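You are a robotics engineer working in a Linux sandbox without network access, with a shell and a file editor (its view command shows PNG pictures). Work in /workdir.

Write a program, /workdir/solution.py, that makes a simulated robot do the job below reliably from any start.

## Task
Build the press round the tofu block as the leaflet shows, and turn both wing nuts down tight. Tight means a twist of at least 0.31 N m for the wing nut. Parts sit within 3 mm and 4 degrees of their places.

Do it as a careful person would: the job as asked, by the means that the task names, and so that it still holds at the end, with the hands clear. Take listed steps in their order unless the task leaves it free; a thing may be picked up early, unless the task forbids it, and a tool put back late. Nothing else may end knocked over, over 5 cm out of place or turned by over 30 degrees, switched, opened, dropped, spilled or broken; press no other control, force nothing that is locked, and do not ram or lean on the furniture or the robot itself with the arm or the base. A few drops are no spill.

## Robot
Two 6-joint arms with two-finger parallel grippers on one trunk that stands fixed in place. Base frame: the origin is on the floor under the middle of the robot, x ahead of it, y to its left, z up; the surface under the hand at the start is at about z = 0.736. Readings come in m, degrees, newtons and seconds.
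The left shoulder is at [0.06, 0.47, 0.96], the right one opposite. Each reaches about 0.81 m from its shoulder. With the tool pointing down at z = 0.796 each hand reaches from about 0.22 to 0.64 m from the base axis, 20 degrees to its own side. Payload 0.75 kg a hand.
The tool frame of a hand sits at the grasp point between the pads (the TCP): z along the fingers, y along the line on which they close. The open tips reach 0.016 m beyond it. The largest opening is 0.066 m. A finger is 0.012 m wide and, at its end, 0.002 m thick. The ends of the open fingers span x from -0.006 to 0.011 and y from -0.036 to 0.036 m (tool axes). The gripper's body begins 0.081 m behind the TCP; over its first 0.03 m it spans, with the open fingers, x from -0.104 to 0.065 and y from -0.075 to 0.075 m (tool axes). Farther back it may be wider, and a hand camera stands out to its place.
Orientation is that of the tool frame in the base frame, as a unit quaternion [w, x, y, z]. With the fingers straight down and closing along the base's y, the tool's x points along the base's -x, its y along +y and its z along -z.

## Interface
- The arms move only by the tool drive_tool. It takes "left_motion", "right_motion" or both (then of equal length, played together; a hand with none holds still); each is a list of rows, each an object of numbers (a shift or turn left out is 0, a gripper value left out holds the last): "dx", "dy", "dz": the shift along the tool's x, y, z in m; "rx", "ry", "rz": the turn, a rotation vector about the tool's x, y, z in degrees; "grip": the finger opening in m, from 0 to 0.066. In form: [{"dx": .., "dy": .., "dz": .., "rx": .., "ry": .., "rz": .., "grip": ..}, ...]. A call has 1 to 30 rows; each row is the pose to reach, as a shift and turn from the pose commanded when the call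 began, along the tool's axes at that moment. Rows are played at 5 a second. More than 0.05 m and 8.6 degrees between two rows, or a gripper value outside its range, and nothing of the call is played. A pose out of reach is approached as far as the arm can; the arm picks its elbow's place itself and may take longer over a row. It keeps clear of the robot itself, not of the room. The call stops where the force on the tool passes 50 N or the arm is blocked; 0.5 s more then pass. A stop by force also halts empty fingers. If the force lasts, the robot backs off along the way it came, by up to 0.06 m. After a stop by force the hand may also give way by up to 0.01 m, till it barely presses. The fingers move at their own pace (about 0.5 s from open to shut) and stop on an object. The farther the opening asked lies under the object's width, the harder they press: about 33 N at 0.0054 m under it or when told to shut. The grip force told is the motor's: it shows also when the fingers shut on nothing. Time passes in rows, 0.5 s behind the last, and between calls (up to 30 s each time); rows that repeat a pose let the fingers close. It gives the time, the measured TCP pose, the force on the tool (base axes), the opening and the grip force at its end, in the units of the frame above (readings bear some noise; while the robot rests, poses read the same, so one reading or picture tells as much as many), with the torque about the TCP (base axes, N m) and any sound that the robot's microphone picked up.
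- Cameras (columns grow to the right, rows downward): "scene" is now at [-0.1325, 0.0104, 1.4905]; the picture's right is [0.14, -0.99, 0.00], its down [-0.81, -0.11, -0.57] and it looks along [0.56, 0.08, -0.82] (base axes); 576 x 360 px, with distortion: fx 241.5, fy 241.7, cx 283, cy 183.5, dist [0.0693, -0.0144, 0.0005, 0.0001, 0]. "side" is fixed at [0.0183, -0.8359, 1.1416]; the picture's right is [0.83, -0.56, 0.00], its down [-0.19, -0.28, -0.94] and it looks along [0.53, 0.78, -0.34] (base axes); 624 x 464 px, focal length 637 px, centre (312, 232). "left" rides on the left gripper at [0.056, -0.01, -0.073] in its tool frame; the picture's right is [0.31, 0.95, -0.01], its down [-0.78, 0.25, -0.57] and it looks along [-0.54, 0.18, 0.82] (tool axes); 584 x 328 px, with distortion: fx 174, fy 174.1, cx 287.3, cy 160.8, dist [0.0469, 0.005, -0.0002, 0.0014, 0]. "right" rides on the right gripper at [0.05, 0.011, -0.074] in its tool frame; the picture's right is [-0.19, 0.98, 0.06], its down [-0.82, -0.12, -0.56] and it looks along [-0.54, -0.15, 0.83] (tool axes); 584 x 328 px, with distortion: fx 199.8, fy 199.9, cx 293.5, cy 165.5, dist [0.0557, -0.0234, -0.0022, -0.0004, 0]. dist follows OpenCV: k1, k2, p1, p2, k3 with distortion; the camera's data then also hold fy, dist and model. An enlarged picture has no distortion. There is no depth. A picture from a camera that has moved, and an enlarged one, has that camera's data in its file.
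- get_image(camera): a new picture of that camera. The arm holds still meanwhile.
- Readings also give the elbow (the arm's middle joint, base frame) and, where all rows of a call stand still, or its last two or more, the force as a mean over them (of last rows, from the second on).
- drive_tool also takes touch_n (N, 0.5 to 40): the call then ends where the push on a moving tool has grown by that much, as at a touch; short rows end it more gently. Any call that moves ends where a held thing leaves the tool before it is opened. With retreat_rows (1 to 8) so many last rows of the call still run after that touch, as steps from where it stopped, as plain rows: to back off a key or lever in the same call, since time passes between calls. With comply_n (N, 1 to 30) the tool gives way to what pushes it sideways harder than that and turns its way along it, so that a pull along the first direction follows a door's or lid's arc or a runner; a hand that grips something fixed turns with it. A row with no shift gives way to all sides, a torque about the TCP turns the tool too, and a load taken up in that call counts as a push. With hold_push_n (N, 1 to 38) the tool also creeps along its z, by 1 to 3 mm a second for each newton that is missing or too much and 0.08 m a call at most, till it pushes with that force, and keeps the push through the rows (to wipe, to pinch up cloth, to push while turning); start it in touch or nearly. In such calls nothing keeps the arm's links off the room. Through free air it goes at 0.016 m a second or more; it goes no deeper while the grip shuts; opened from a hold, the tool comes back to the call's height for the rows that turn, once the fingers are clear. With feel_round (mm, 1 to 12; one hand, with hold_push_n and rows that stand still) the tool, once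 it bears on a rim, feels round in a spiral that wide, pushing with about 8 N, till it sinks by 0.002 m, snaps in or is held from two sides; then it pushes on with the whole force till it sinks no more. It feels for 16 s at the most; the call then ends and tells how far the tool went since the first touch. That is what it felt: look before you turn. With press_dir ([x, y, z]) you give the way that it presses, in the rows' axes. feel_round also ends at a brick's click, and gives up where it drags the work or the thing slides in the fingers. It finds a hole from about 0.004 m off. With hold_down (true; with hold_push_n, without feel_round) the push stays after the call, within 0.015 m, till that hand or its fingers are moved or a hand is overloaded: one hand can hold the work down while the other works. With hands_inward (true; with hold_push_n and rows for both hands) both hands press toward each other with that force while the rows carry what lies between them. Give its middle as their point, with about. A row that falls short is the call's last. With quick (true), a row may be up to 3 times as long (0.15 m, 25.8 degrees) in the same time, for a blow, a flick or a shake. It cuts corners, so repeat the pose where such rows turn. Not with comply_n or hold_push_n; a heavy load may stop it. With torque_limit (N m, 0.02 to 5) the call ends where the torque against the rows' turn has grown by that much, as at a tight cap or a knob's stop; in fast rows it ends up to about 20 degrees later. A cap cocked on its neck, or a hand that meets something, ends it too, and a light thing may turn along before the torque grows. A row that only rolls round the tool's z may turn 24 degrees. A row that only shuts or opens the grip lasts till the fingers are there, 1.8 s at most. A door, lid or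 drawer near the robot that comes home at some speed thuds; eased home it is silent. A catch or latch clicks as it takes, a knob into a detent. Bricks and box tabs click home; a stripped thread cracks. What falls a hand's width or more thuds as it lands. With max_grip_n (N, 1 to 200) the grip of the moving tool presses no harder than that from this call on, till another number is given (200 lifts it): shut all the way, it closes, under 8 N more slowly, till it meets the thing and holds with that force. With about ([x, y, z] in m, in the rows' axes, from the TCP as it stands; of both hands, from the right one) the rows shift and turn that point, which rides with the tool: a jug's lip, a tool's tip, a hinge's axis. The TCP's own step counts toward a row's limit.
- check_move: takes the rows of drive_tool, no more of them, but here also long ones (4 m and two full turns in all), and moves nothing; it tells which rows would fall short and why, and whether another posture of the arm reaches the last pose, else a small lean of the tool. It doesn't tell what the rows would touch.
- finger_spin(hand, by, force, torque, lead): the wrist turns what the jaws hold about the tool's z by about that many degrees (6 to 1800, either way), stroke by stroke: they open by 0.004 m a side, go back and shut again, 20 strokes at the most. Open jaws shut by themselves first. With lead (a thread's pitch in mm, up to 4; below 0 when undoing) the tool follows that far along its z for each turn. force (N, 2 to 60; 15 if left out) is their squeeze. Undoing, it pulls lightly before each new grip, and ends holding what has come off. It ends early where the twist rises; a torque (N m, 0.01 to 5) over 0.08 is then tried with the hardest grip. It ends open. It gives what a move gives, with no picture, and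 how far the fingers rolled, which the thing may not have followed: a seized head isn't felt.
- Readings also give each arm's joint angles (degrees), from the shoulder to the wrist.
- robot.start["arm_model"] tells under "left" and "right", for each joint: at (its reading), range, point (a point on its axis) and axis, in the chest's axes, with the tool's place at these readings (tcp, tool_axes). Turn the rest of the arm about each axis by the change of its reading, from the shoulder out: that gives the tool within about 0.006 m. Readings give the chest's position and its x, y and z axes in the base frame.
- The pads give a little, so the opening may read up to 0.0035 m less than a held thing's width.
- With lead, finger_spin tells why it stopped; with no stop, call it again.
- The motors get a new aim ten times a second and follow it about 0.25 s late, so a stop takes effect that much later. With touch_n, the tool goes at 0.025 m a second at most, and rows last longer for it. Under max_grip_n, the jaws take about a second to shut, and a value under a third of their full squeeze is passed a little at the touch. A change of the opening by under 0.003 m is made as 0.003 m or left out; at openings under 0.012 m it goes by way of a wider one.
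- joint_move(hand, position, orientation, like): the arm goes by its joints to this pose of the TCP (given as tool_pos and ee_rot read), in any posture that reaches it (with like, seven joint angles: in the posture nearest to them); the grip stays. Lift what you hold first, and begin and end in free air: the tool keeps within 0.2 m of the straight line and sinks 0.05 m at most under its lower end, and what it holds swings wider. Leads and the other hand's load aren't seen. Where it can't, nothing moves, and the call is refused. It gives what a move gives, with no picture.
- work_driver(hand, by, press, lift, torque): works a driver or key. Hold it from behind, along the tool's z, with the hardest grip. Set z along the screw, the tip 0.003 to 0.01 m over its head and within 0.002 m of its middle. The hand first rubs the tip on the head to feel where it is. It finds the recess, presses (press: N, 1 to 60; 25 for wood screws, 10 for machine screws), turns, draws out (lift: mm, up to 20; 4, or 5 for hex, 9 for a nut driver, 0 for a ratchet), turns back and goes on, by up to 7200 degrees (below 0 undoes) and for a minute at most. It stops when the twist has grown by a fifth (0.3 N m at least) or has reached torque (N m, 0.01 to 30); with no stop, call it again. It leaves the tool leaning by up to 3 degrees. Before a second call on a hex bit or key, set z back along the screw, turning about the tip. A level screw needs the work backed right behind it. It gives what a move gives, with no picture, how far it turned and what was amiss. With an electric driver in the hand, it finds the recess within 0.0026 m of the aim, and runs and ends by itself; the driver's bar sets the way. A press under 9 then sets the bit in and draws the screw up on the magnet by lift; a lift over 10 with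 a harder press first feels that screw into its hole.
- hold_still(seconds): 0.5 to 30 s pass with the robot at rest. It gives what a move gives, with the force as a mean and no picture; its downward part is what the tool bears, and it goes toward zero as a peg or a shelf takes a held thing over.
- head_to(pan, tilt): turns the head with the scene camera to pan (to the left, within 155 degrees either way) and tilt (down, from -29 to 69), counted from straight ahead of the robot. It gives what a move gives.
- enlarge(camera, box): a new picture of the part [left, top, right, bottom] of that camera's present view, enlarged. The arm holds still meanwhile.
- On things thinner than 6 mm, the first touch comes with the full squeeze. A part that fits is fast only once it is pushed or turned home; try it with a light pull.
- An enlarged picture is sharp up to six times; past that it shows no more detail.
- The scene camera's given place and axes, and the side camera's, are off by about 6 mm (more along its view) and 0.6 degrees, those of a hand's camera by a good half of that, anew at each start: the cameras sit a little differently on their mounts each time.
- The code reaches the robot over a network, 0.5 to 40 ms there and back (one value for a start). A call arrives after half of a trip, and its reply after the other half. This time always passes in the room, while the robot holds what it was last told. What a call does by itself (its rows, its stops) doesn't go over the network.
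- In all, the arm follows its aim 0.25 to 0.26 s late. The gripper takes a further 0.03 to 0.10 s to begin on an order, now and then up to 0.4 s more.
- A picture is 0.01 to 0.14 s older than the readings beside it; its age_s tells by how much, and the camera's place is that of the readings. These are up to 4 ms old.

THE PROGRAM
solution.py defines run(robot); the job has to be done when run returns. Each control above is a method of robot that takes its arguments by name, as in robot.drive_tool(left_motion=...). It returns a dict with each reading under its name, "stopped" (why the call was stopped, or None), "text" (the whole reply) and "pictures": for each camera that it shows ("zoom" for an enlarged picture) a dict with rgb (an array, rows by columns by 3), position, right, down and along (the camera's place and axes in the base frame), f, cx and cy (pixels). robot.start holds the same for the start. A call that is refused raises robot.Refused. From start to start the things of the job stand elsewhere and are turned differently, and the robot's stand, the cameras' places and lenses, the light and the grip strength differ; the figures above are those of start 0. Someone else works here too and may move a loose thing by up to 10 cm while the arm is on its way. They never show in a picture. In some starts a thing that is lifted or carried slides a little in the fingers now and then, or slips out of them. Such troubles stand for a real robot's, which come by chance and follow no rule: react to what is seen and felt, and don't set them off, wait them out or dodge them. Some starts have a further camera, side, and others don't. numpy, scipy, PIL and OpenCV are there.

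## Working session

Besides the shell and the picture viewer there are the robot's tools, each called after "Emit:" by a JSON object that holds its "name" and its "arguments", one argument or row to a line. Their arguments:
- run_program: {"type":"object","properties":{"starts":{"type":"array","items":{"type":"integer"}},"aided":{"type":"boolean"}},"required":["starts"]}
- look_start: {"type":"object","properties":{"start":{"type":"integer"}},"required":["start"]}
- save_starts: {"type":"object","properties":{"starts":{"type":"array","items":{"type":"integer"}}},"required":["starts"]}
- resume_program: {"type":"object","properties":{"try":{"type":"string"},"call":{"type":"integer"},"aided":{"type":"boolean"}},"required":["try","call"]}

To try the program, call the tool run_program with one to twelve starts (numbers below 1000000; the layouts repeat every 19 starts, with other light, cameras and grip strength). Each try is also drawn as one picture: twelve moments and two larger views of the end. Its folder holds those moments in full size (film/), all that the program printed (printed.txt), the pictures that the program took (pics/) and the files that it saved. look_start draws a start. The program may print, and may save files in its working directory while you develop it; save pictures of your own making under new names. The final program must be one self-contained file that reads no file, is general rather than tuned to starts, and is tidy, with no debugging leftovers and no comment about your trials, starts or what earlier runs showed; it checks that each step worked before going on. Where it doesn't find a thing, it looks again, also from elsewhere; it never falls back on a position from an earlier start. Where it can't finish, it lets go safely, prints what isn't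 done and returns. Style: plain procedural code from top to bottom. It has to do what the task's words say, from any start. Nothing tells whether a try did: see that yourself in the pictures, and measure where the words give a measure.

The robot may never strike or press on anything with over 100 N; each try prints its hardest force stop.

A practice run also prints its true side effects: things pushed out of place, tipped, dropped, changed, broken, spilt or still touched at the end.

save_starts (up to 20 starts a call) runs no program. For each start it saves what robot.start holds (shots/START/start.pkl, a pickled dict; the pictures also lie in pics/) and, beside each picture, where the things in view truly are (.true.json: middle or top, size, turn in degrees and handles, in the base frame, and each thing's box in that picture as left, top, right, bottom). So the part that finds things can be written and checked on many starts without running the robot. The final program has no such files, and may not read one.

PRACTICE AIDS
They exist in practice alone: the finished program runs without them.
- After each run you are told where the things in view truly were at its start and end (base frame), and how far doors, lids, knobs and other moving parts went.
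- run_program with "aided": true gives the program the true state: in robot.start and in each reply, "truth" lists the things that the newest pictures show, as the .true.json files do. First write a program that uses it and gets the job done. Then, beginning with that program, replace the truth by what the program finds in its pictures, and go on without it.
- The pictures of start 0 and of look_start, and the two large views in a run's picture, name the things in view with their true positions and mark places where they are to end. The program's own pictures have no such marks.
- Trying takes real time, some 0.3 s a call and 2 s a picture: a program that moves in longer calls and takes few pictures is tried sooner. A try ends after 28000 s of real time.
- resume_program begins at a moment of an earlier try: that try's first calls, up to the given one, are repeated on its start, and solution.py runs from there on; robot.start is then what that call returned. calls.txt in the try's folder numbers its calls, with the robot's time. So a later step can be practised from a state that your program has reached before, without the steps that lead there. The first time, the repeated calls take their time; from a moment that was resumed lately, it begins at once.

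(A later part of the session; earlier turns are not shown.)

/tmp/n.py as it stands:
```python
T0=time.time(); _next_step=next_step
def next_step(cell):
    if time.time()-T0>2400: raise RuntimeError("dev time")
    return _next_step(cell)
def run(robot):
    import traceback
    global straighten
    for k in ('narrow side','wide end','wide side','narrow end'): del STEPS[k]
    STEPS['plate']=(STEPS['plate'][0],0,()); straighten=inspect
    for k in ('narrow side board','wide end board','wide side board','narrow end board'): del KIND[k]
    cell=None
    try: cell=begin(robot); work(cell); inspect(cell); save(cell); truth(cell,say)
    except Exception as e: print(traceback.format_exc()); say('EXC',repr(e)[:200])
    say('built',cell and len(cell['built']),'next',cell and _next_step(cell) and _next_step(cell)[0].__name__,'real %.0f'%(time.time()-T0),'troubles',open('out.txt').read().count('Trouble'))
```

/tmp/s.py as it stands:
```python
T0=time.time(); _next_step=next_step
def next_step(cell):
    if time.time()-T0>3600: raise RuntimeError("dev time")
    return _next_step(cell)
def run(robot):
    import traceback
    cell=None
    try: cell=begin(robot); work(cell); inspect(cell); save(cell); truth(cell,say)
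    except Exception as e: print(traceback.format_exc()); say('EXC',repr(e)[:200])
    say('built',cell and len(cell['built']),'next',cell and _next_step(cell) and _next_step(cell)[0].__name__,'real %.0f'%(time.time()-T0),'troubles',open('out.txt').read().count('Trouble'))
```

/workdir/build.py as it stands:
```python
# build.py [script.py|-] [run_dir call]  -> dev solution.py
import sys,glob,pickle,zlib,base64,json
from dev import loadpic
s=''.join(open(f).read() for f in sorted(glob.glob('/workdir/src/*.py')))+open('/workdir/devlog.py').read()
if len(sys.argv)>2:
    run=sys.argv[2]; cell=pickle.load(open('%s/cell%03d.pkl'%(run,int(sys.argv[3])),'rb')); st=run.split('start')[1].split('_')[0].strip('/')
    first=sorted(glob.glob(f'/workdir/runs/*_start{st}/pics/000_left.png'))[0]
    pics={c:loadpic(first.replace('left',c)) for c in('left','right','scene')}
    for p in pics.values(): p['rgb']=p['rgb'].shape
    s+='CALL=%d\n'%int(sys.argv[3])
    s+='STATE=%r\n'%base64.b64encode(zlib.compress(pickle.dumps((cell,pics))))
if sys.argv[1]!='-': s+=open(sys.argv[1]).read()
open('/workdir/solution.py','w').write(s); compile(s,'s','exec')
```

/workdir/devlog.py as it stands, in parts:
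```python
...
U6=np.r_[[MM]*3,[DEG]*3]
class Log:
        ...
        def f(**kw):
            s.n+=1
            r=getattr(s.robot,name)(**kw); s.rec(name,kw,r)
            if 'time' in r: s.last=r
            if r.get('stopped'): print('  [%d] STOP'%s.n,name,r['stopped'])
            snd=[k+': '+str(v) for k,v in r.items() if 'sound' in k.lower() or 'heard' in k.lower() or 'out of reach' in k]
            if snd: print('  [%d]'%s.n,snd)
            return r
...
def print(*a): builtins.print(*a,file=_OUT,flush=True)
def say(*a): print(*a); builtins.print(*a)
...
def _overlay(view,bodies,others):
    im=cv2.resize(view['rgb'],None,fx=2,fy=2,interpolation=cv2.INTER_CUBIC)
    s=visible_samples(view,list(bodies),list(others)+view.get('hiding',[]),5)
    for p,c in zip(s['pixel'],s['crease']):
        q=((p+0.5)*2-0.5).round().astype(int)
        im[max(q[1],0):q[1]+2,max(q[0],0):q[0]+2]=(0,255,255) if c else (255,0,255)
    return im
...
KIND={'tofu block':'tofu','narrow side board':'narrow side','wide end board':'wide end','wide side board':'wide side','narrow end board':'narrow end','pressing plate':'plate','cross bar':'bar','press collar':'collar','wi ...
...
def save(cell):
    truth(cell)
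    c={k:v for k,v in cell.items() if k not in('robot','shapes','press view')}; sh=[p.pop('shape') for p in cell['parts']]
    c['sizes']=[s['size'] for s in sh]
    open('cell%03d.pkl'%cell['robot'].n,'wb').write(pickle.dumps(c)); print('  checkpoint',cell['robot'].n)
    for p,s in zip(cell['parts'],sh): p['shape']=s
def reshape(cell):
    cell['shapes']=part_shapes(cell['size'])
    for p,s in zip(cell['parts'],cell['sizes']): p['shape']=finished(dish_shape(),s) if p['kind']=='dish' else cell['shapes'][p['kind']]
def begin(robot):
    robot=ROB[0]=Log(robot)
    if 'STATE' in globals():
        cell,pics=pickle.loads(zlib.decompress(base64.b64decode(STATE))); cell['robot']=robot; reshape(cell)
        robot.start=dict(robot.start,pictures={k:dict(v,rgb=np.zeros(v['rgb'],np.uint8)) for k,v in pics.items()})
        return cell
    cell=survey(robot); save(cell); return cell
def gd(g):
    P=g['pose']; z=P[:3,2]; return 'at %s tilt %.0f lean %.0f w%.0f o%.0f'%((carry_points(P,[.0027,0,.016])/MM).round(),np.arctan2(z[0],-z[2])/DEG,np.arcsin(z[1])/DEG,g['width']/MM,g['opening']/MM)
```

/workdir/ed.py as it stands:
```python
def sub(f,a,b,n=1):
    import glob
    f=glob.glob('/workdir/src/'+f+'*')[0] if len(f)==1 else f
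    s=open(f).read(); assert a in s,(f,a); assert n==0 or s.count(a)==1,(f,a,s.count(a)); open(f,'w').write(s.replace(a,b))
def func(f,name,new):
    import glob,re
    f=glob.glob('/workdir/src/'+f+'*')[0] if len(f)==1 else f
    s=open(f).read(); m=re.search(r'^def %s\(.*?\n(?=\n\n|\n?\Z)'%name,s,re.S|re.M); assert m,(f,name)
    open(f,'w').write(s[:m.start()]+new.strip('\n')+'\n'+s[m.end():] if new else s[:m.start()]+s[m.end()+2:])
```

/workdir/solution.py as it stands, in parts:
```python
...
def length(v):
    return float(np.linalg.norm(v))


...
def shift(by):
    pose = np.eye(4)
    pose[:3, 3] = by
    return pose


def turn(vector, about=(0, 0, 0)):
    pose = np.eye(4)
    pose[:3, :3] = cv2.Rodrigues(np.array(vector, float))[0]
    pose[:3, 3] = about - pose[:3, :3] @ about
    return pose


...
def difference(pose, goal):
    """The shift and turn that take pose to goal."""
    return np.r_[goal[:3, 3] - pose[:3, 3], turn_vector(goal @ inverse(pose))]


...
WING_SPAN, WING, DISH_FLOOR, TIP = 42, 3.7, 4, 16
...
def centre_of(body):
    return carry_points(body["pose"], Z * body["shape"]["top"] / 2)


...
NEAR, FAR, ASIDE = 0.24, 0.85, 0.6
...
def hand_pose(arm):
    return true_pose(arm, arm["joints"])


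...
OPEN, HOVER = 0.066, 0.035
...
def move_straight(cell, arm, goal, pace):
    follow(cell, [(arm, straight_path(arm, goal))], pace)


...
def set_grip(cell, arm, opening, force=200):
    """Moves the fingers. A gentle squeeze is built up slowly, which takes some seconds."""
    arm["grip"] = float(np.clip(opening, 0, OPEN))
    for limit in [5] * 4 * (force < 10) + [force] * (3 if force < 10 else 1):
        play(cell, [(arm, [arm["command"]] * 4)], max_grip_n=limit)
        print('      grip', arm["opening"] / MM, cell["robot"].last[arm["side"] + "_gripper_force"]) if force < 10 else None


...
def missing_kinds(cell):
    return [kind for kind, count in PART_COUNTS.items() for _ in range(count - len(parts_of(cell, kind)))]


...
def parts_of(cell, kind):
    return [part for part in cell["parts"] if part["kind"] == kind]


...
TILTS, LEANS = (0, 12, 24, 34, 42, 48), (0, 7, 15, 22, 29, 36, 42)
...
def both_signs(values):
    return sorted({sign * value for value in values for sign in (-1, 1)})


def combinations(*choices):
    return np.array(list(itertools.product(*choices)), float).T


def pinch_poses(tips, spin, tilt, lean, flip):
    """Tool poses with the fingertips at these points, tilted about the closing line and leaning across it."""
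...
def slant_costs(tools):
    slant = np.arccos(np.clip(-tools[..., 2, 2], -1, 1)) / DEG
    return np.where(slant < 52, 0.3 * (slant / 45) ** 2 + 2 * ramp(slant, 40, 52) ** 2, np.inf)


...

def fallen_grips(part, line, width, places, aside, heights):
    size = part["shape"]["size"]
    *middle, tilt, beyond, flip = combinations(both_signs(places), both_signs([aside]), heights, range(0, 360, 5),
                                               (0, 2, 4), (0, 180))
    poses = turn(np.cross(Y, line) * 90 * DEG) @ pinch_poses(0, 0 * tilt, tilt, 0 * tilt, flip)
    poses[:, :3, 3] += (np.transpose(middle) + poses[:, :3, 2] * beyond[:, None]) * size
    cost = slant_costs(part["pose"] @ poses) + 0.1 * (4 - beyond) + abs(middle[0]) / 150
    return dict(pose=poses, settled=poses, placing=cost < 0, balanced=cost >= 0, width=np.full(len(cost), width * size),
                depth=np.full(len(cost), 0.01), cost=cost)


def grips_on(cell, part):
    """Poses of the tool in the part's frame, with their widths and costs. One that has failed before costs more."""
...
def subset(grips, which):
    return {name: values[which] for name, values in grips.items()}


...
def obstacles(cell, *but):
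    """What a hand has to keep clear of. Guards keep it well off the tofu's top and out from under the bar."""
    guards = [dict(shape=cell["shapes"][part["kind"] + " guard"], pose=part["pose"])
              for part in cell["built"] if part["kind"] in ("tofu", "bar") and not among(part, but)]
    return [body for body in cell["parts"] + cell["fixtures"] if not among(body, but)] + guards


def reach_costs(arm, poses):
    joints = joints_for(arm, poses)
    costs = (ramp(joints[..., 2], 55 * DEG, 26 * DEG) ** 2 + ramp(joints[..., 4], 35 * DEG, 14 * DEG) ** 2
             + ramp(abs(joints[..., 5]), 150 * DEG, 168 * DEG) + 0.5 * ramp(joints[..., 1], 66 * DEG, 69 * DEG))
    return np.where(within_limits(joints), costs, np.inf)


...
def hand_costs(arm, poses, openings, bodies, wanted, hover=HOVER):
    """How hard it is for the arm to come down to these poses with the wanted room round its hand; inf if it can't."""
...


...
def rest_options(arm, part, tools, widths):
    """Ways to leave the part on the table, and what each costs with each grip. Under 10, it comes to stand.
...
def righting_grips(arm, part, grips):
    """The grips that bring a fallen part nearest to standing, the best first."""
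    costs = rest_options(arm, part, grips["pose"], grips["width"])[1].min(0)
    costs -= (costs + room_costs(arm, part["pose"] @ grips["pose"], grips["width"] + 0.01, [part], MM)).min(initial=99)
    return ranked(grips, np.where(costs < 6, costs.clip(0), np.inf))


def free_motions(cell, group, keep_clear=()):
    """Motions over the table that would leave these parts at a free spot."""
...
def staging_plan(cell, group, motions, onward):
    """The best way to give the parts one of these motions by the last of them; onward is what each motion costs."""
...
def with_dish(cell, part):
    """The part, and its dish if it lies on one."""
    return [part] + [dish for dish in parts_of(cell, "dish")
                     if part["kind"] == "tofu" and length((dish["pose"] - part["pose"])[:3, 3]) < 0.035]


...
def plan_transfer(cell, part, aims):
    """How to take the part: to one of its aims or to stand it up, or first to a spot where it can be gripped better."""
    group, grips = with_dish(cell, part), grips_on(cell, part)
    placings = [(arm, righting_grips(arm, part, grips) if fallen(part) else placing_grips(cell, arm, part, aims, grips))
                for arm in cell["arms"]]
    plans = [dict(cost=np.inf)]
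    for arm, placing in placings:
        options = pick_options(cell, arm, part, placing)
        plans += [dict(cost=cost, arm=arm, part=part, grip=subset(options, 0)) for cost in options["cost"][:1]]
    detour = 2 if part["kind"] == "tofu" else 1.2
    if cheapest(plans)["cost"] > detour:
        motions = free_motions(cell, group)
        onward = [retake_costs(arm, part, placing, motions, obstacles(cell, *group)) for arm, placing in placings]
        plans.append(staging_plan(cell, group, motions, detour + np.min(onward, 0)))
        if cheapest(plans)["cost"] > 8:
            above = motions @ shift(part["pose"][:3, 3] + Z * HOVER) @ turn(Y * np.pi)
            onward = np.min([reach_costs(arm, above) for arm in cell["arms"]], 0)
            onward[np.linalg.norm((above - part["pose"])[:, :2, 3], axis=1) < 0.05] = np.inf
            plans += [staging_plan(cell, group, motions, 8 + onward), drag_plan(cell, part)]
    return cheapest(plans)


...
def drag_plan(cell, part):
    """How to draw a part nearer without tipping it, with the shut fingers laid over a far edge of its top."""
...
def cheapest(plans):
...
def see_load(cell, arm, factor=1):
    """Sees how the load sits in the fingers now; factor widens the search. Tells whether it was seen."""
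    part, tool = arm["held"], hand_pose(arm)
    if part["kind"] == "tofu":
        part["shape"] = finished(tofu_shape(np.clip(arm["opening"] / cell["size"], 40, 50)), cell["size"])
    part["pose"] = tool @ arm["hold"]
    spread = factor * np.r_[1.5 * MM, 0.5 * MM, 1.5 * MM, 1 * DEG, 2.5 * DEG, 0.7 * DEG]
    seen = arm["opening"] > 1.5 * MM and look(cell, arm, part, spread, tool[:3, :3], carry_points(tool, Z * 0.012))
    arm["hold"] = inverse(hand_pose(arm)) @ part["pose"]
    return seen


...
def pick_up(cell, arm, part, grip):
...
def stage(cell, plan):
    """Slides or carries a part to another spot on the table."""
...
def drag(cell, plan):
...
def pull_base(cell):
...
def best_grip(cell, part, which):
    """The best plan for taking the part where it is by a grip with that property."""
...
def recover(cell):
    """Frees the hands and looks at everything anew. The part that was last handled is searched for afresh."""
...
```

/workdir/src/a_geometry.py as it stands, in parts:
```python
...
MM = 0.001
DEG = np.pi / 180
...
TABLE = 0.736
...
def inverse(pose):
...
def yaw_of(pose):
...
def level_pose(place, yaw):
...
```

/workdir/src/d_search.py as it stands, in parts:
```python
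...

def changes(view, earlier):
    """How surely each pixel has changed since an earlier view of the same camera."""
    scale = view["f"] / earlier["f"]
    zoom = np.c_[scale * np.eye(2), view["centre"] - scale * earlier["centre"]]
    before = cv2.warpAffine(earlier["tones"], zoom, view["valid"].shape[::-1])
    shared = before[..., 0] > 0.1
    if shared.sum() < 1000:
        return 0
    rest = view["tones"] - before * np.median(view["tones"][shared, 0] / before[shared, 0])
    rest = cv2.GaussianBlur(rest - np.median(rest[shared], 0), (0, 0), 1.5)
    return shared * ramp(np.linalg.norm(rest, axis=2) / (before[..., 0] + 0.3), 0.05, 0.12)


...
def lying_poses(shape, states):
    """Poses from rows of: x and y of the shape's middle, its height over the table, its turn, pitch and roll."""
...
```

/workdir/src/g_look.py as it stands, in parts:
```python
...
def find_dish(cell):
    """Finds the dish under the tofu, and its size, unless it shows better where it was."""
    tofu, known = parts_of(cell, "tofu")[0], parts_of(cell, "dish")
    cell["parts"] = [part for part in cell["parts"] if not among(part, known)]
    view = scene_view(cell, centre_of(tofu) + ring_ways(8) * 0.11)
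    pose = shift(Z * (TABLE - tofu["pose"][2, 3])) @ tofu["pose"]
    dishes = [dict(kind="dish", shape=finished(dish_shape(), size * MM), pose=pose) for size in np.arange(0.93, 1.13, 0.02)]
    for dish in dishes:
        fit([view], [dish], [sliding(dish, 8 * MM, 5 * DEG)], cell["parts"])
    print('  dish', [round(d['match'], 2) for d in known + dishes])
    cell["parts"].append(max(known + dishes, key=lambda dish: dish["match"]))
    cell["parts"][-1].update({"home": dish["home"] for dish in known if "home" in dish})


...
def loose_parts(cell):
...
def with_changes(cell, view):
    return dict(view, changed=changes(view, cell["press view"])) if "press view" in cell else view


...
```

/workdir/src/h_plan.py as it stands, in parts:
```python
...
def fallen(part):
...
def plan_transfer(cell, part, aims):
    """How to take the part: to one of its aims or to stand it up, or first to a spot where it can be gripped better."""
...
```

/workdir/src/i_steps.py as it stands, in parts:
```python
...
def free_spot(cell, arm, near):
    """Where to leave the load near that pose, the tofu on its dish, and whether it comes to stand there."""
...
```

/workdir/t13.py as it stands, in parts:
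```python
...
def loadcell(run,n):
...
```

```bash
cd /workdir && sed -i 's/\broll(cell/roll_hands(cell/g' src/l_nuts.py && sed -i 's/def changes(/def changed_pixels(/' src/d_search.py && sed -i 's/changed=changes(/changed=changed_pixels(/; s/pose = shift(Z \* (TABLE - tofu\["pose"\]\[2, 3\])) @ tofu\["pose"\]/pose = level_pose(np.r_[centre_of(tofu)[:2], TABLE], yaw_of(tofu["pose"]))/' src/g_look.py && cat > /tmp/f.py <<'E'
from t13 import *
import builtins
def eul(P): return (Rotation.from_matrix(P[:3,:3]).as_euler('ZYX')/DEG).round()
import warnings; warnings.simplefilter('ignore')
run=sys.argv[1]; n=sorted(int(f.split('cell')[1][:-4]) for f in glob.glob('runs/%s/cell*'%run))[1]
c=loadcell('runs/'+run,n); c['failed grips']=[]
rng=np.random.default_rng(1)
for p in loose_parts(c):
    if p['kind']=='dish' or (len(sys.argv)>2 and p['kind'] not in sys.argv[2:]): continue
    P0=p['pose']; r={'nut':123,'plate':125}.get(p['kind'],90)*rng.choice([-1,1])
    p['pose']=lying_poses(p['shape'],np.array([[*P0[:2,3],P0[2,3]-TABLE,yaw_of(P0),0,r*DEG]]))[0]
    print('==',p['kind'],P0[:2,3].round(2),eul(p['pose']))
    for i in range(6):
        if not fallen(p): break
        t=time.time(); pl=plan_transfer(c,p,[])
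        if not np.isfinite(pl['cost']): print('  NONE'); break
        print('  %.0fs %.1f'%(time.time()-t,pl['cost']),pl['arm']['side'],'DRAG' if 'drag' in pl else ('w%.0f slant %.0f'%(pl['grip']['width']/MM,np.arccos(-(p['pose']@pl['grip']['pose'])[2,2])/DEG)),'slide' if pl.get('slide') else 'carry' if 'spot' in pl else '',end='')
        if 'drag' in pl: p['pose']=pl['drag']@p['pose']; print()
        elif pl.get('slide'): p['pose']=pl['spot']; print(pl['spot'][:2,3].round(2),eul(pl['spot']))
        else:
            a=pl['arm']; a.update(held=p,hold=inverse(pl['grip']['pose']),opening=pl['grip']['width'],taken_from=p['pose']); t=time.time()
            s,st=free_spot(c,a,pl.get('spot',p['pose'])); a['held']=None
            p['pose']=level_pose(np.r_[s[:2,3],TABLE],yaw_of(s)) if st else s
            if time.time()-t>8: print('   slow',time.time()-t)
    p['pose']=P0
E
PYTHONPATH=$PYTHONPATH:/workdir timeout 550 python /tmp/f.py 028_start38 2>&1 | sed 's/  */ /g' | cut -c1-150 | head -70
```

```text
== tofu [ 0.64 -0.07] [ 99. 0. -90.]
 1s 11.0 right DRAG 
 1s 6.4 right DRAG 
 0s 0.1 right w41 slant 5 spot inf False [ 562.56 -131.62 29.69] [ 98.86 0. -90. ]
 0s 0.1 right w41 slant 5 spot inf False [ 562.56 -131.62 29.69] [ 98.86 0. -90. ]
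 0s 0.1 right w41 slant 5 spot inf False [ 562.56 -131.62 29.69] [ 98.86 0. -90. ]
 0s 0.1 right w41 slant 5 spot inf False [ 562.56 -131.62 29.69] [ 98.86 0. -90. ]
== wide side [0.58 0.16] [86. 0. 90.]
 2s 2.9 left w12 slant 45 spot 1.0986214739061406 True [380. 225. 41.35] [ 86.05 0. 178.25]
== wide side [0.63 0.16] [89. 0. 90.]
 4s 10.3 left DRAG 
 3s 2.8 left w12 slant 45 spot 1.0576090768885194 True [380. 225. 41.35] [ 89.41 0. 178.25]
== plate [ 0.64 -0.24] [117. 0. 125.]
 NONE
== narrow side [0.49 0.21] [ 70. 0. -90.]
 2s 6.0 left w12 slant 30 spot 3.0972133276831633 True [405. 275. 1.28] [ 70.02 0. -12. ]
== narrow side [0.43 0.18] [ 83. 0. -90.]
 5s 6.1 left DRAG 
 2s 2.7 left w12 slant 45 spot 0.46031906009710644 True [380. 225. 0.32] [82.56 0. -3. ]
== bar [0.7 0.23] [73. 0. 90.]
 NONE
== wide end [ 0.45 -0.25] [ 7. 0. 90.]
 4s 2.6 right w12 slant 45 spot 0.5639386442934302 True [ 430. -225. 0.19] [7.06 0. 1.75]
== wide end [ 0.4 -0.3] [154. 0. -90.]
 6s 8.2 right DRAG 
 6s 8.3 right DRAG 
 3s 2.5 right w12 slant 45 spot 0.754943724058055 True [ 330. -300. 0.19] [-175.65 0. -1.75]
== narrow end [ 0.44 -0.35] [ 5. 0. -90.]
 2s 2.3 right w21 slant 45 spot 10.980592527012515 False [ 430. -350. 54.56] [-25.26 -90. 0. ]
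 0s 1.2 right w12 slant 45 spot 1.1149273205347074 True [ 405. -400. 0.] [-85.26 0. 0. ]
== narrow end [ 0.49 -0.4 ] [173. 0. 90.]
 2s 2.4 right w21 slant 40 spot 12.096310233622537 False [ 480. -425. 54.56] [143.44 90. 0. ]
 0s 1.2 right w12 slant 45 spot 0.947222222222217 True [ 480. -425. 0.] [53.44 0. 0. ]
== collar [0.56 0.31] [151. 0. -90.]
 1s 0.5 left w22 slant 30 spot 0.6209708330739846 True [580. 300. 4.7] [151.07 0. -25. ]
== collar [0.53 0.36] [103. 0. -90.]
 0s 0.5 left w22 slant 30 spot 0.7406252871544561 True [530. 350. 14.03] [ 132.62 0. -155. ]
== nut [ 0.5 -0.47] [ 91. 0. 123.]
 4s 1.5 right w43 slant 38 spot 2.772940535924369 True [ 480. -475. 5.23] [136.35 0. 38. ]
== nut [ 0.64 -0.43] [ 125. 0. -123.]
 0s 1.0 right w43 slant 43 spot 2.22870609405108 True [ 630. -425. 5.23] [-159.76 0. -38. ]
```

```bash
cd /workdir && cat > /tmp/e.py <<'E'
from ed import *
func('h','fallen_grips','''
def fallen_grips(part, line, width, places, aside, heights):
    size = part["shape"]["size"]
    *middle, tilt, lean, beyond, flip = combinations(
        both_signs(places), both_signs([aside]), heights, range(0, 360, 5), [0] if line[0] else both_signs(LEANS[::2]),
        (0, 2, 4), (0, 180))
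    poses = turn(np.cross(Y, line) * 90 * DEG) @ pinch_poses(0, 0 * tilt, tilt, lean, flip)
    poses[:, :3, 3] += (np.transpose(middle) + poses[:, :3, 2] * (beyond - width * abs(lean) / 120)[:, None]) * size
    cost = slant_costs(part["pose"] @ poses) + 0.1 * (4 - beyond) + abs(middle[0]) / 150 + (lean / 12) ** 2
    return dict(pose=poses, settled=poses, placing=cost < 0, balanced=lean == 0, width=np.full(len(cost), width * size),
                depth=np.full(len(cost), 0.01), cost=cost)
''')
sub('h','''    costs = rest_options(arm, part, grips["pose"], grips["width"])[1].min(0)
''','''    grips = subset(grips, grips["balanced"])
    costs = rest_options(arm, part, grips["pose"], grips["width"])[1].min(0)
''')
sub('h','''            plans += [staging_plan(cell, group, motions, 8 + onward), drag_plan(cell, part)]''','''            plans.append(staging_plan(cell, group, motions, 8 + onward))
            plans += [drag_plan(cell, hard) for hard in group if hard["kind"] != "tofu"]''')
sub('i','''            if part["kind"] == "tofu":
                spots = parts_of(cell, "dish")[0]["pose"] @ level_pose(Z * (DISH_FLOOR * MM - TABLE), yaw) @ rest[None]
            else:
                spots = free_motions(cell, [part]) @ part["pose"]
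            costs = extra + hand_costs(arm, spots @ tool, arm["opening"] + 0.02, obstacles(cell, part), 7 * MM)
''','''            on_dish = [dish["pose"] @ level_pose(Z * (DISH_FLOOR * MM - TABLE), yaw) @ rest
                       for dish in parts_of(cell, "dish") if part["kind"] == "tofu"]
            spots = np.reshape(on_dish + list(free_motions(cell, [part]) @ part["pose"]), (-1, 4, 4))
            costs = extra + hand_costs(arm, spots @ tool, arm["opening"] + 0.02, obstacles(cell, part), 7 * MM)
            costs[1:] += 20 * len(on_dish)
''')
sub('/workdir/devlog.py','''def gd(g):''','''_tg=tumbled_guesses
def tumbled_guesses(views,shape,middle,known):
    open('near%03d.pkl'%ROB[0].n,'wb').write(zlib.compress(pickle.dumps(([{k:(x.astype(np.float16) if k in('tones','paints') else x) for k,x in v.items()} for v in views],shape,middle,known)),1)); _tg.views=views
    return _tg(views,shape,middle,known)
_fn=find_near
def find_near(cell,kind,spot):
    r=_fn(cell,kind,spot); print('  [%d] NEAR'%ROB[0].n,kind,spot/MM,r)
    if r:
        for i,v in enumerate(_tg.views): cv2.imwrite('near%03d_%d.jpg'%(ROB[0].n,i),_overlay(v,cell['parts'][-1:],cell['parts'][:-1])[...,::-1])
    return r
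def gd(g):''')
E
PYTHONPATH=$PYTHONPATH:/workdir python /tmp/e.py; cat > /tmp/d1.py <<'E'
T0=time.time()
def eul(P): return (Rotation.from_matrix(P[:3,:3]).as_euler('ZYX')/DEG).round()
def tell(cell,kind):
    for t in cell['robot'].get_image(camera='scene')['truth']:
        if KIND.get(t['name'])==kind: print('   T',kind,np.array(t['centre'])/MM,np.array(t['size'])/MM,t['yaw'])
def stand_all(cell):
    bad=0
    for i in range(9):
        F=[p for p in loose_parts(cell) if fallen(p)]
        if not F: return 'ok%d/%d'%(i,bad) if not missing_kinds(cell) else 'MISSING'
        try:
            plan=plan_transfer(cell,F[0],[])
            if not np.isfinite(plan['cost']): return 'NOPLAN'
            print('PLAN', plan['part']['kind'], eul(F[0]['pose']), '%.1f' % plan['cost'], plan['arm']['side'], gd(plan['grip']) if 'grip' in plan else 'DRAG', (plan['slide'], difference(plan['part']['pose'], plan['spot']) / U6) if 'spot' in plan else '')
            if 'drag' in plan: drag(cell,plan)
            else: stage(cell,{'spot':F[0]['pose'],'slide':False,**plan})
        except Failed as e:
            print('Trouble',e); bad+=1; recover(cell)
        tell(cell,F[0]['kind'])
    return 'STUCK'
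def run(robot):
    import traceback
    rng=np.random.default_rng(int(abs(robot.start['left_tool_pos'][0])*1e4)); res=[]
    try:
        cell=begin(robot); pull_base(cell); save(cell)
        for kind in rng.permutation(['narrow side','wide side','wide end','narrow end','nut','nut','collar']):
            if time.time()-T0>1500: break
            plan=cheapest(dict(best_grip(cell,p,'balanced'),part=p) for p in parts_of(cell,kind))
            if plan['cost']>3: continue
            arm=plan['arm']; print('DROP',kind)
            try:
                pick_up(cell,arm,plan['part'],plan['grip']); P=hand_pose(arm)
                g=[shift(Z*rng.uniform(0,.06))@P@turn(X*s*35*DEG) for s in rng.permutation([-1,1])]
                move_straight(cell,arm,min(g,key=lambda g:reach_costs(arm,g)),8*MM); set_grip(cell,arm,OPEN); arm['held']=None
            except Failed as e: print('Trouble in drop',e)
            recover(cell); tell(cell,kind); save(cell)
            res.append(kind+' '+stand_all(cell)); print('RESULT',res[-1])
            if 'ok' not in res[-1]: break
    except Exception as e: print(traceback.format_exc()); say('EXC',repr(e)[:200])
    say(*res,'real %.0f'%(time.time()-T0))
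E
python build.py /tmp/d1.py && python lint.py solution.py; PYTHONPATH=$PYTHONPATH:/workdir timeout 550 python /tmp/f.py 028_start39 tofu plate bar "wide side" 2>&1 | sed 's/  */ /g' | cut -c1-150 | head -70
```

```text
UNDEFINED STATE in begin
== tofu [ 0.67 -0.07] [102. 0. -90.]
 NONE
== wide side [0.58 0.2 ] [83. 0. 90.]
 5s 2.7 left w12 slant 45 spot 1.1257237778643792 True [380. 250. 43.42] [ 83.29 0. 178.25]
== wide side [0.64 0.16] [90. 0. 90.]
 5s 12.6 left w12 slant 10 carry spot 20.014814814814816 False [605. 425. 6.49] [90.21 0. 90. ]
 4s 4.1 left w12 slant 40 spot 1.7223957462941182 True [580. 425. 43.55] [ 15.21 0. 176.5 ]
== plate [ 0.65 -0.28] [ 75. 0. 125.]
 12s 10.3 right DRAG 
 15s 10.1 right DRAG 
 1s 0.6 right w13 slant 40 spot 2.2319588441639633 True [ 505. -425. 24.35] [104.55 0. 55. ]
== bar [0.72 0.17] [ 85. 0. -90.]
 2s 9.5 left DRAG 
 5s 10.4 left DRAG 
 4s 6.3 left w19 slant 33 slide[0.6 0.48] [ 85. 0. -90.]
 1s 0.0 left w19 slant 0 spot 2.0108904515400843 True [580. 500. 24.1] [ 55.22 -0. -130. ]
```

```bash
cd /workdir && cat > /tmp/e.py <<'E'
from ed import *
sub('h','length((dish["pose"] - part["pose"])[:3, 3]) < 0.035','length(centre_of(dish) - centre_of(part)) < 0.04')
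E
PYTHONPATH=$PYTHONPATH:/workdir python /tmp/e.py; python build.py /tmp/d1.py && python lint.py solution.py; cp /tmp/d1.py /tmp/f.py /tmp/s.py /tmp/n.py /tmp/p.py /workdir/ 2>/dev/null
```

```text
UNDEFINED STATE in begin
```

Emit:
{"name": "run_program", "arguments": {
  "starts": [57,58,59,60,61,62],
  "aided": true
}}

```text
start 57: the program ran to its end; ended at 895 s after 547 calls; force stops 0; side effects: none; picture: runs/029_start57/film.png
truly, at the start (base frame, m): press base middle [0.459, -0.061, 0.808], turned -88.0 degrees; tofu block middle [0.627, -0.06, 0.761], turned 99.0 degrees; narrow side board middle [0.411, 0.181, 0.747], turned -97.0 degrees; narrow side board middle [0.48, 0.213, 0.747], turned -110.0 degrees; wide end board middle [0.433, -0.247, 0.757], turned 7.0 degrees; wide end board middle [0.39, -0.29, 0.757], turned -25.0 degrees; wide side board middle [0.57, 0.168, 0.757], turned -94.0 degrees; wide side board middle [0.616, 0.169, 0.757], turned -90.0 degrees; narrow end board middle [0.426, -0.342, 0.747], turned 5.0 degrees; narrow end board middle [0.474, -0.399, 0.747], turned -6.0 degrees; pressing plate middle [0.624, -0.236, 0.754], turned -63.0 degrees; cross bar middle [0.69, 0.232, 0.746], turned -107.0 degrees; press collar middle [0.517, 0.362, 0.742], turned -59.0 degrees; press collar middle [0.544, 0.313, 0.742], turned -84.0 degrees; wing nut middle [0.487, -0.465, 0.747], turned -88.0 degrees; wing nut middle [0.627, -0.422, 0.747], turned -55.0 degrees
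truly, at the end (base frame, m): 
narrow end ok0/0 collar ok0/0 wide end ok1/0 nut ok1/0 narrow side STUCK real 797

start 58: the program ran to its end; ended at 892 s after 521 calls; force stops 0; side effects: none; picture: runs/029_start58/film.png
truly, at the start (base frame, m): press base middle [0.482, -0.063, 0.823], turned -101.0 degrees; tofu block middle [0.67, -0.082, 0.774], turned 102.0 degrees; narrow side board middle [0.451, 0.187, 0.759], turned -87.0 degrees; narrow side board middle [0.527, 0.252, 0.759], turned -100.0 degrees; wide end board middle [0.526, -0.24, 0.77], turned 2.0 degrees; wide end board middle [0.466, -0.296, 0.77], turned -13.0 degrees; wide side board middle [0.583, 0.189, 0.77], turned -97.0 degrees; wide side board middle [0.638, 0.149, 0.77], turned -90.0 degrees; narrow end board middle [0.516, -0.34, 0.759], turned 10.0 degrees; narrow end board middle [0.614, -0.387, 0.759], turned -6.0 degrees; pressing plate middle [0.646, -0.292, 0.766], turned -105.0 degrees; cross bar middle [0.721, 0.155, 0.758], turned -95.0 degrees; press collar middle [0.642, 0.281, 0.753], turned -95.0 degrees; press collar middle [0.728, 0.327, 0.753], turned -49.0 degrees; wing nut middle [0.702, -0.362, 0.759], turned -64.0 degrees; wing nut middle [0.614, -0.439, 0.759], turned -96.0 degrees
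truly, at the end (base frame, m): 
wide end ok1/0 narrow end ok0/0 collar ok0/0 nut ok0/0 wide side ok0/0 nut ok2/0 narrow side ok1/0 real 812

start 59: the program ran to its end; ended at 808 s after 479 calls; force stops 0; side effects: tp tall side was dropped, not set down; picture: runs/029_start59/film.png
truly, at the start (base frame, m): press base middle [0.456, -0.023, 0.799], turned -90.0 degrees; tofu block middle [0.61, -0.089, 0.756], turned 83.0 degrees; narrow side board middle [0.397, 0.241, 0.743], turned -80.0 degrees; narrow side board middle [0.499, 0.255, 0.743], turned -100.0 degrees; wide end board middle [0.379, -0.238, 0.752], turned -19.0 degrees; wide end board middle [0.491, -0.262, 0.752], turned 12.0 degrees; wide side board middle [0.57, 0.228, 0.752], turned -77.0 degrees; wide side board middle [0.633, 0.193, 0.752], turned -93.0 degrees; narrow end board middle [0.497, -0.348, 0.743], turned -9.0 degrees; narrow end board middle [0.37, -0.39, 0.743], turned 21.0 degrees; pressing plate middle [0.618, -0.271, 0.749], turned -92.0 degrees; cross bar middle [0.667, 0.14, 0.742], turned -96.0 degrees; press collar middle [0.486, 0.398, 0.738], turned -73.0 degrees; press collar middle [0.675, 0.36, 0.738], turned -86.0 degrees; wing nut middle [0.47, -0.447, 0.743], turned -65.0 degrees; wing nut middle [0.753, -0.348, 0.743], turned -31.0 degrees
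truly, at the end (base frame, m): press base middle [0.348, -0.035, 0.799], turned -90.0 degrees; tofu block middle [0.61, -0.089, 0.756], turned 83.0 degrees; narrow side board middle [0.397, 0.241, 0.743], turned -80.0 degrees; narrow side board middle [0.537, 0.245, 0.739], turned -77.0 degrees; wide end board middle [0.367, -0.277, 0.752], turned 26.0 degrees; wide end board middle [0.491, -0.262, 0.752], turned 12.0 degrees; wide side board middle [0.492, 0.248, 0.752], turned -79.0 degrees; wide side board middle [0.633, 0.193, 0.752], turned -93.0 degrees; narrow end board middle [0.508, -0.335, 0.743], turned -12.0 degrees; narrow end board middle [0.37, -0.39, 0.743], turned 21.0 degrees; pressing plate middle [0.618, -0.271, 0.749], turned -92.0 degrees; cross bar middle [0.667, 0.14, 0.742], turned -96.0 degrees; press collar middle [0.597, 0.33, 0.738], turned -177.0 degrees; press collar middle [0.675, 0.36, 0.738], turned -86.0 degrees; wing nut middle [0.418, -0.499, 0.743], turned -24.0 degrees; wing nut middle [0.753, -0.348, 0.743], turned -31.0 degrees
narrow side ok0/0 narrow end ok0/0 nut ok1/0 wide end ok1/0 nut ok2/0 wide side ok0/0 collar ok0/0 real 749

start 60: the program ran to its end; ended at 788 s after 459 calls; force stops 0; side effects: none; picture: runs/029_start60/film.png
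truly, at the start (base frame, m): press base middle [0.497, 0.027, 0.818], turned -94.0 degrees; tofu block middle [0.661, 0.044, 0.772], turned -98.0 degrees; narrow side board middle [0.38, 0.29, 0.758], turned -133.0 degrees; narrow side board middle [0.496, 0.261, 0.758], turned -65.0 degrees; wide end board middle [0.472, -0.18, 0.768], turned 16.0 degrees; wide end board middle [0.542, -0.22, 0.768], turned 3.0 degrees; wide side board middle [0.551, 0.288, 0.768], turned -78.0 degrees; wide side board middle [0.598, 0.251, 0.768], turned -86.0 degrees; narrow end board middle [0.521, -0.27, 0.758], turned 18.0 degrees; narrow end board middle [0.445, -0.324, 0.758], turned -7.0 degrees; pressing plate middle [0.708, -0.195, 0.765], turned -100.0 degrees; cross bar middle [0.687, 0.328, 0.757], turned -98.0 degrees; press collar middle [0.531, 0.491, 0.753], turned -78.0 degrees; press collar middle [0.447, 0.453, 0.753], turned -108.0 degrees; wing nut middle [0.562, -0.353, 0.758], turned -30.0 degrees; wing nut middle [0.69, -0.345, 0.758], turned -39.0 degrees
truly, at the end (base frame, m): press base middle [0.353, -0.035, 0.818], turned -91.0 degrees; tofu block middle [0.661, 0.044, 0.772], turned -98.0 degrees; narrow side board middle [0.336, 0.29, 0.758], turned -153.0 degrees; narrow side board middle [0.492, 0.26, 0.758], turned -69.0 degrees; wide end board middle [0.472, -0.18, 0.768], turned 16.0 degrees; wide end board middle [0.555, -0.206, 0.768], turned 43.0 degrees; wide side board middle [0.537, 0.291, 0.754], turned -68.0 degrees; wide side board middle [0.599, 0.251, 0.768], turned -86.0 degrees; narrow end board middle [0.458, -0.257, 0.758], turned -30.0 degrees; narrow end board middle [0.445, -0.324, 0.758], turned -7.0 degrees; pressing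 plate middle [0.708, -0.195, 0.765], turned -100.0 degrees; cross bar middle [0.687, 0.328, 0.757], turned -98.0 degrees; press collar middle [0.531, 0.491, 0.753], turned -78.0 degrees; press collar middle [0.281, 0.472, 0.758], turned -12.0 degrees; wing nut middle [0.483, -0.457, 0.758], turned -31.0 degrees; wing nut middle [0.69, -0.345, 0.758], turned -39.0 degrees
solution.py:1960: UserWarning: Gimbal lock detected. Setting third angle to zero since it is not possible to uniquely determine all angles.
  put_away(cell, arm, spot)
solution.py:2715: UserWarning: Gimbal lock detected. Setting third angle to zero since it is not possible to uniquely determine all angles.
  res.append(kind+' '+stand_all(cell)); print('RESULT',res[-1])
narrow end ok2/0 wide side ok0/0 nut ok0/0 nut ok1/0 narrow side ok2/1 collar ok0/0 wide end ok1/0 real 740

start 61: the program ran to its end; ended at 805 s after 480 calls; force stops 0; side effects: none; picture: runs/029_start61/film.png
truly, at the start (base frame, m): press base middle [0.491, -0.061, 0.813], turned -93.0 degrees; tofu block middle [0.642, -0.031, 0.765], turned 88.0 degrees; narrow side board middle [0.466, 0.24, 0.751], turned -112.0 degrees; narrow side board middle [0.513, 0.21, 0.751], turned -95.0 degrees; wide end board middle [0.564, -0.236, 0.761], turned 4.0 degrees; wide end board middle [0.568, -0.28, 0.761], turned 6.0 degrees; wide side board middle [0.568, 0.262, 0.761], turned -84.0 degrees; wide side board middle [0.631, 0.193, 0.761], turned -78.0 degrees; narrow end board middle [0.552, -0.323, 0.751], turned -2.0 degrees; narrow end board middle [0.489, -0.383, 0.751], turned -48.0 degrees; pressing plate middle [0.737, -0.262, 0.758], turned -89.0 degrees; cross bar middle [0.687, 0.246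, 0.75], turned -89.0 degrees; press collar middle [0.643, 0.395, 0.745], turned -65.0 degrees; press collar middle [0.485, 0.42, 0.745], turned -80.0 degrees; wing nut middle [0.57, -0.411, 0.751], turned -38.0 degrees; wing nut middle [0.671, -0.285, 0.751], turned -39.0 degrees
truly, at the end (base frame, m): 
solution.py:1960: UserWarning: Gimbal lock detected. Setting third angle to zero since it is not possible to uniquely determine all angles.
  put_away(cell, arm, spot)
solution.py:2715: UserWarning: Gimbal lock detected. Setting third angle to zero since it is not possible to uniquely determine all angles.
  res.append(kind+' '+stand_all(cell)); print('RESULT',res[-1])
nut ok0/0 narrow end ok2/0 narrow side ok0/0 nut ok2/0 wide end ok0/0 collar ok2/0 wide side ok1/0 real 743

start 62: the program ran to its end; ended at 696 s after 400 calls; force stops 0; side effects: none; picture: runs/029_start62/film.png
truly, at the start (base frame, m): press base middle [0.457, -0.027, 0.807], turned -102.0 degrees; tofu block middle [0.629, -0.053, 0.761], turned 79.0 degrees; narrow side board middle [0.449, 0.251, 0.748], turned -90.0 degrees; narrow side board middle [0.5, 0.235, 0.748], turned -97.0 degrees; wide end board middle [0.418, -0.238, 0.758], turned 8.0 degrees; wide end board middle [0.562, -0.209, 0.758], turned 35.0 degrees; wide side board middle [0.564, 0.235, 0.758], turned -93.0 degrees; wide side board middle [0.617, 0.265, 0.758], turned -96.0 degrees; narrow end board middle [0.62, -0.274, 0.748], turned 52.0 degrees; narrow end board middle [0.435, -0.308, 0.748], turned -41.0 degrees; pressing plate middle [0.719, -0.206, 0.755], turned -66.0 degrees; cross bar middle [0.676, 0.197, 0.747], turned -92.0 degrees; press collar middle [0.629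, 0.376, 0.742], turned -103.0 degrees; press collar middle [0.526, 0.378, 0.742], turned -56.0 degrees; wing nut middle [0.55, -0.43, 0.748], turned -32.0 degrees; wing nut middle [0.764, -0.367, 0.748], turned -60.0 degrees
truly, at the end (base frame, m): 
nut ok0/0 collar ok0/0 narrow side STUCK real 621
```

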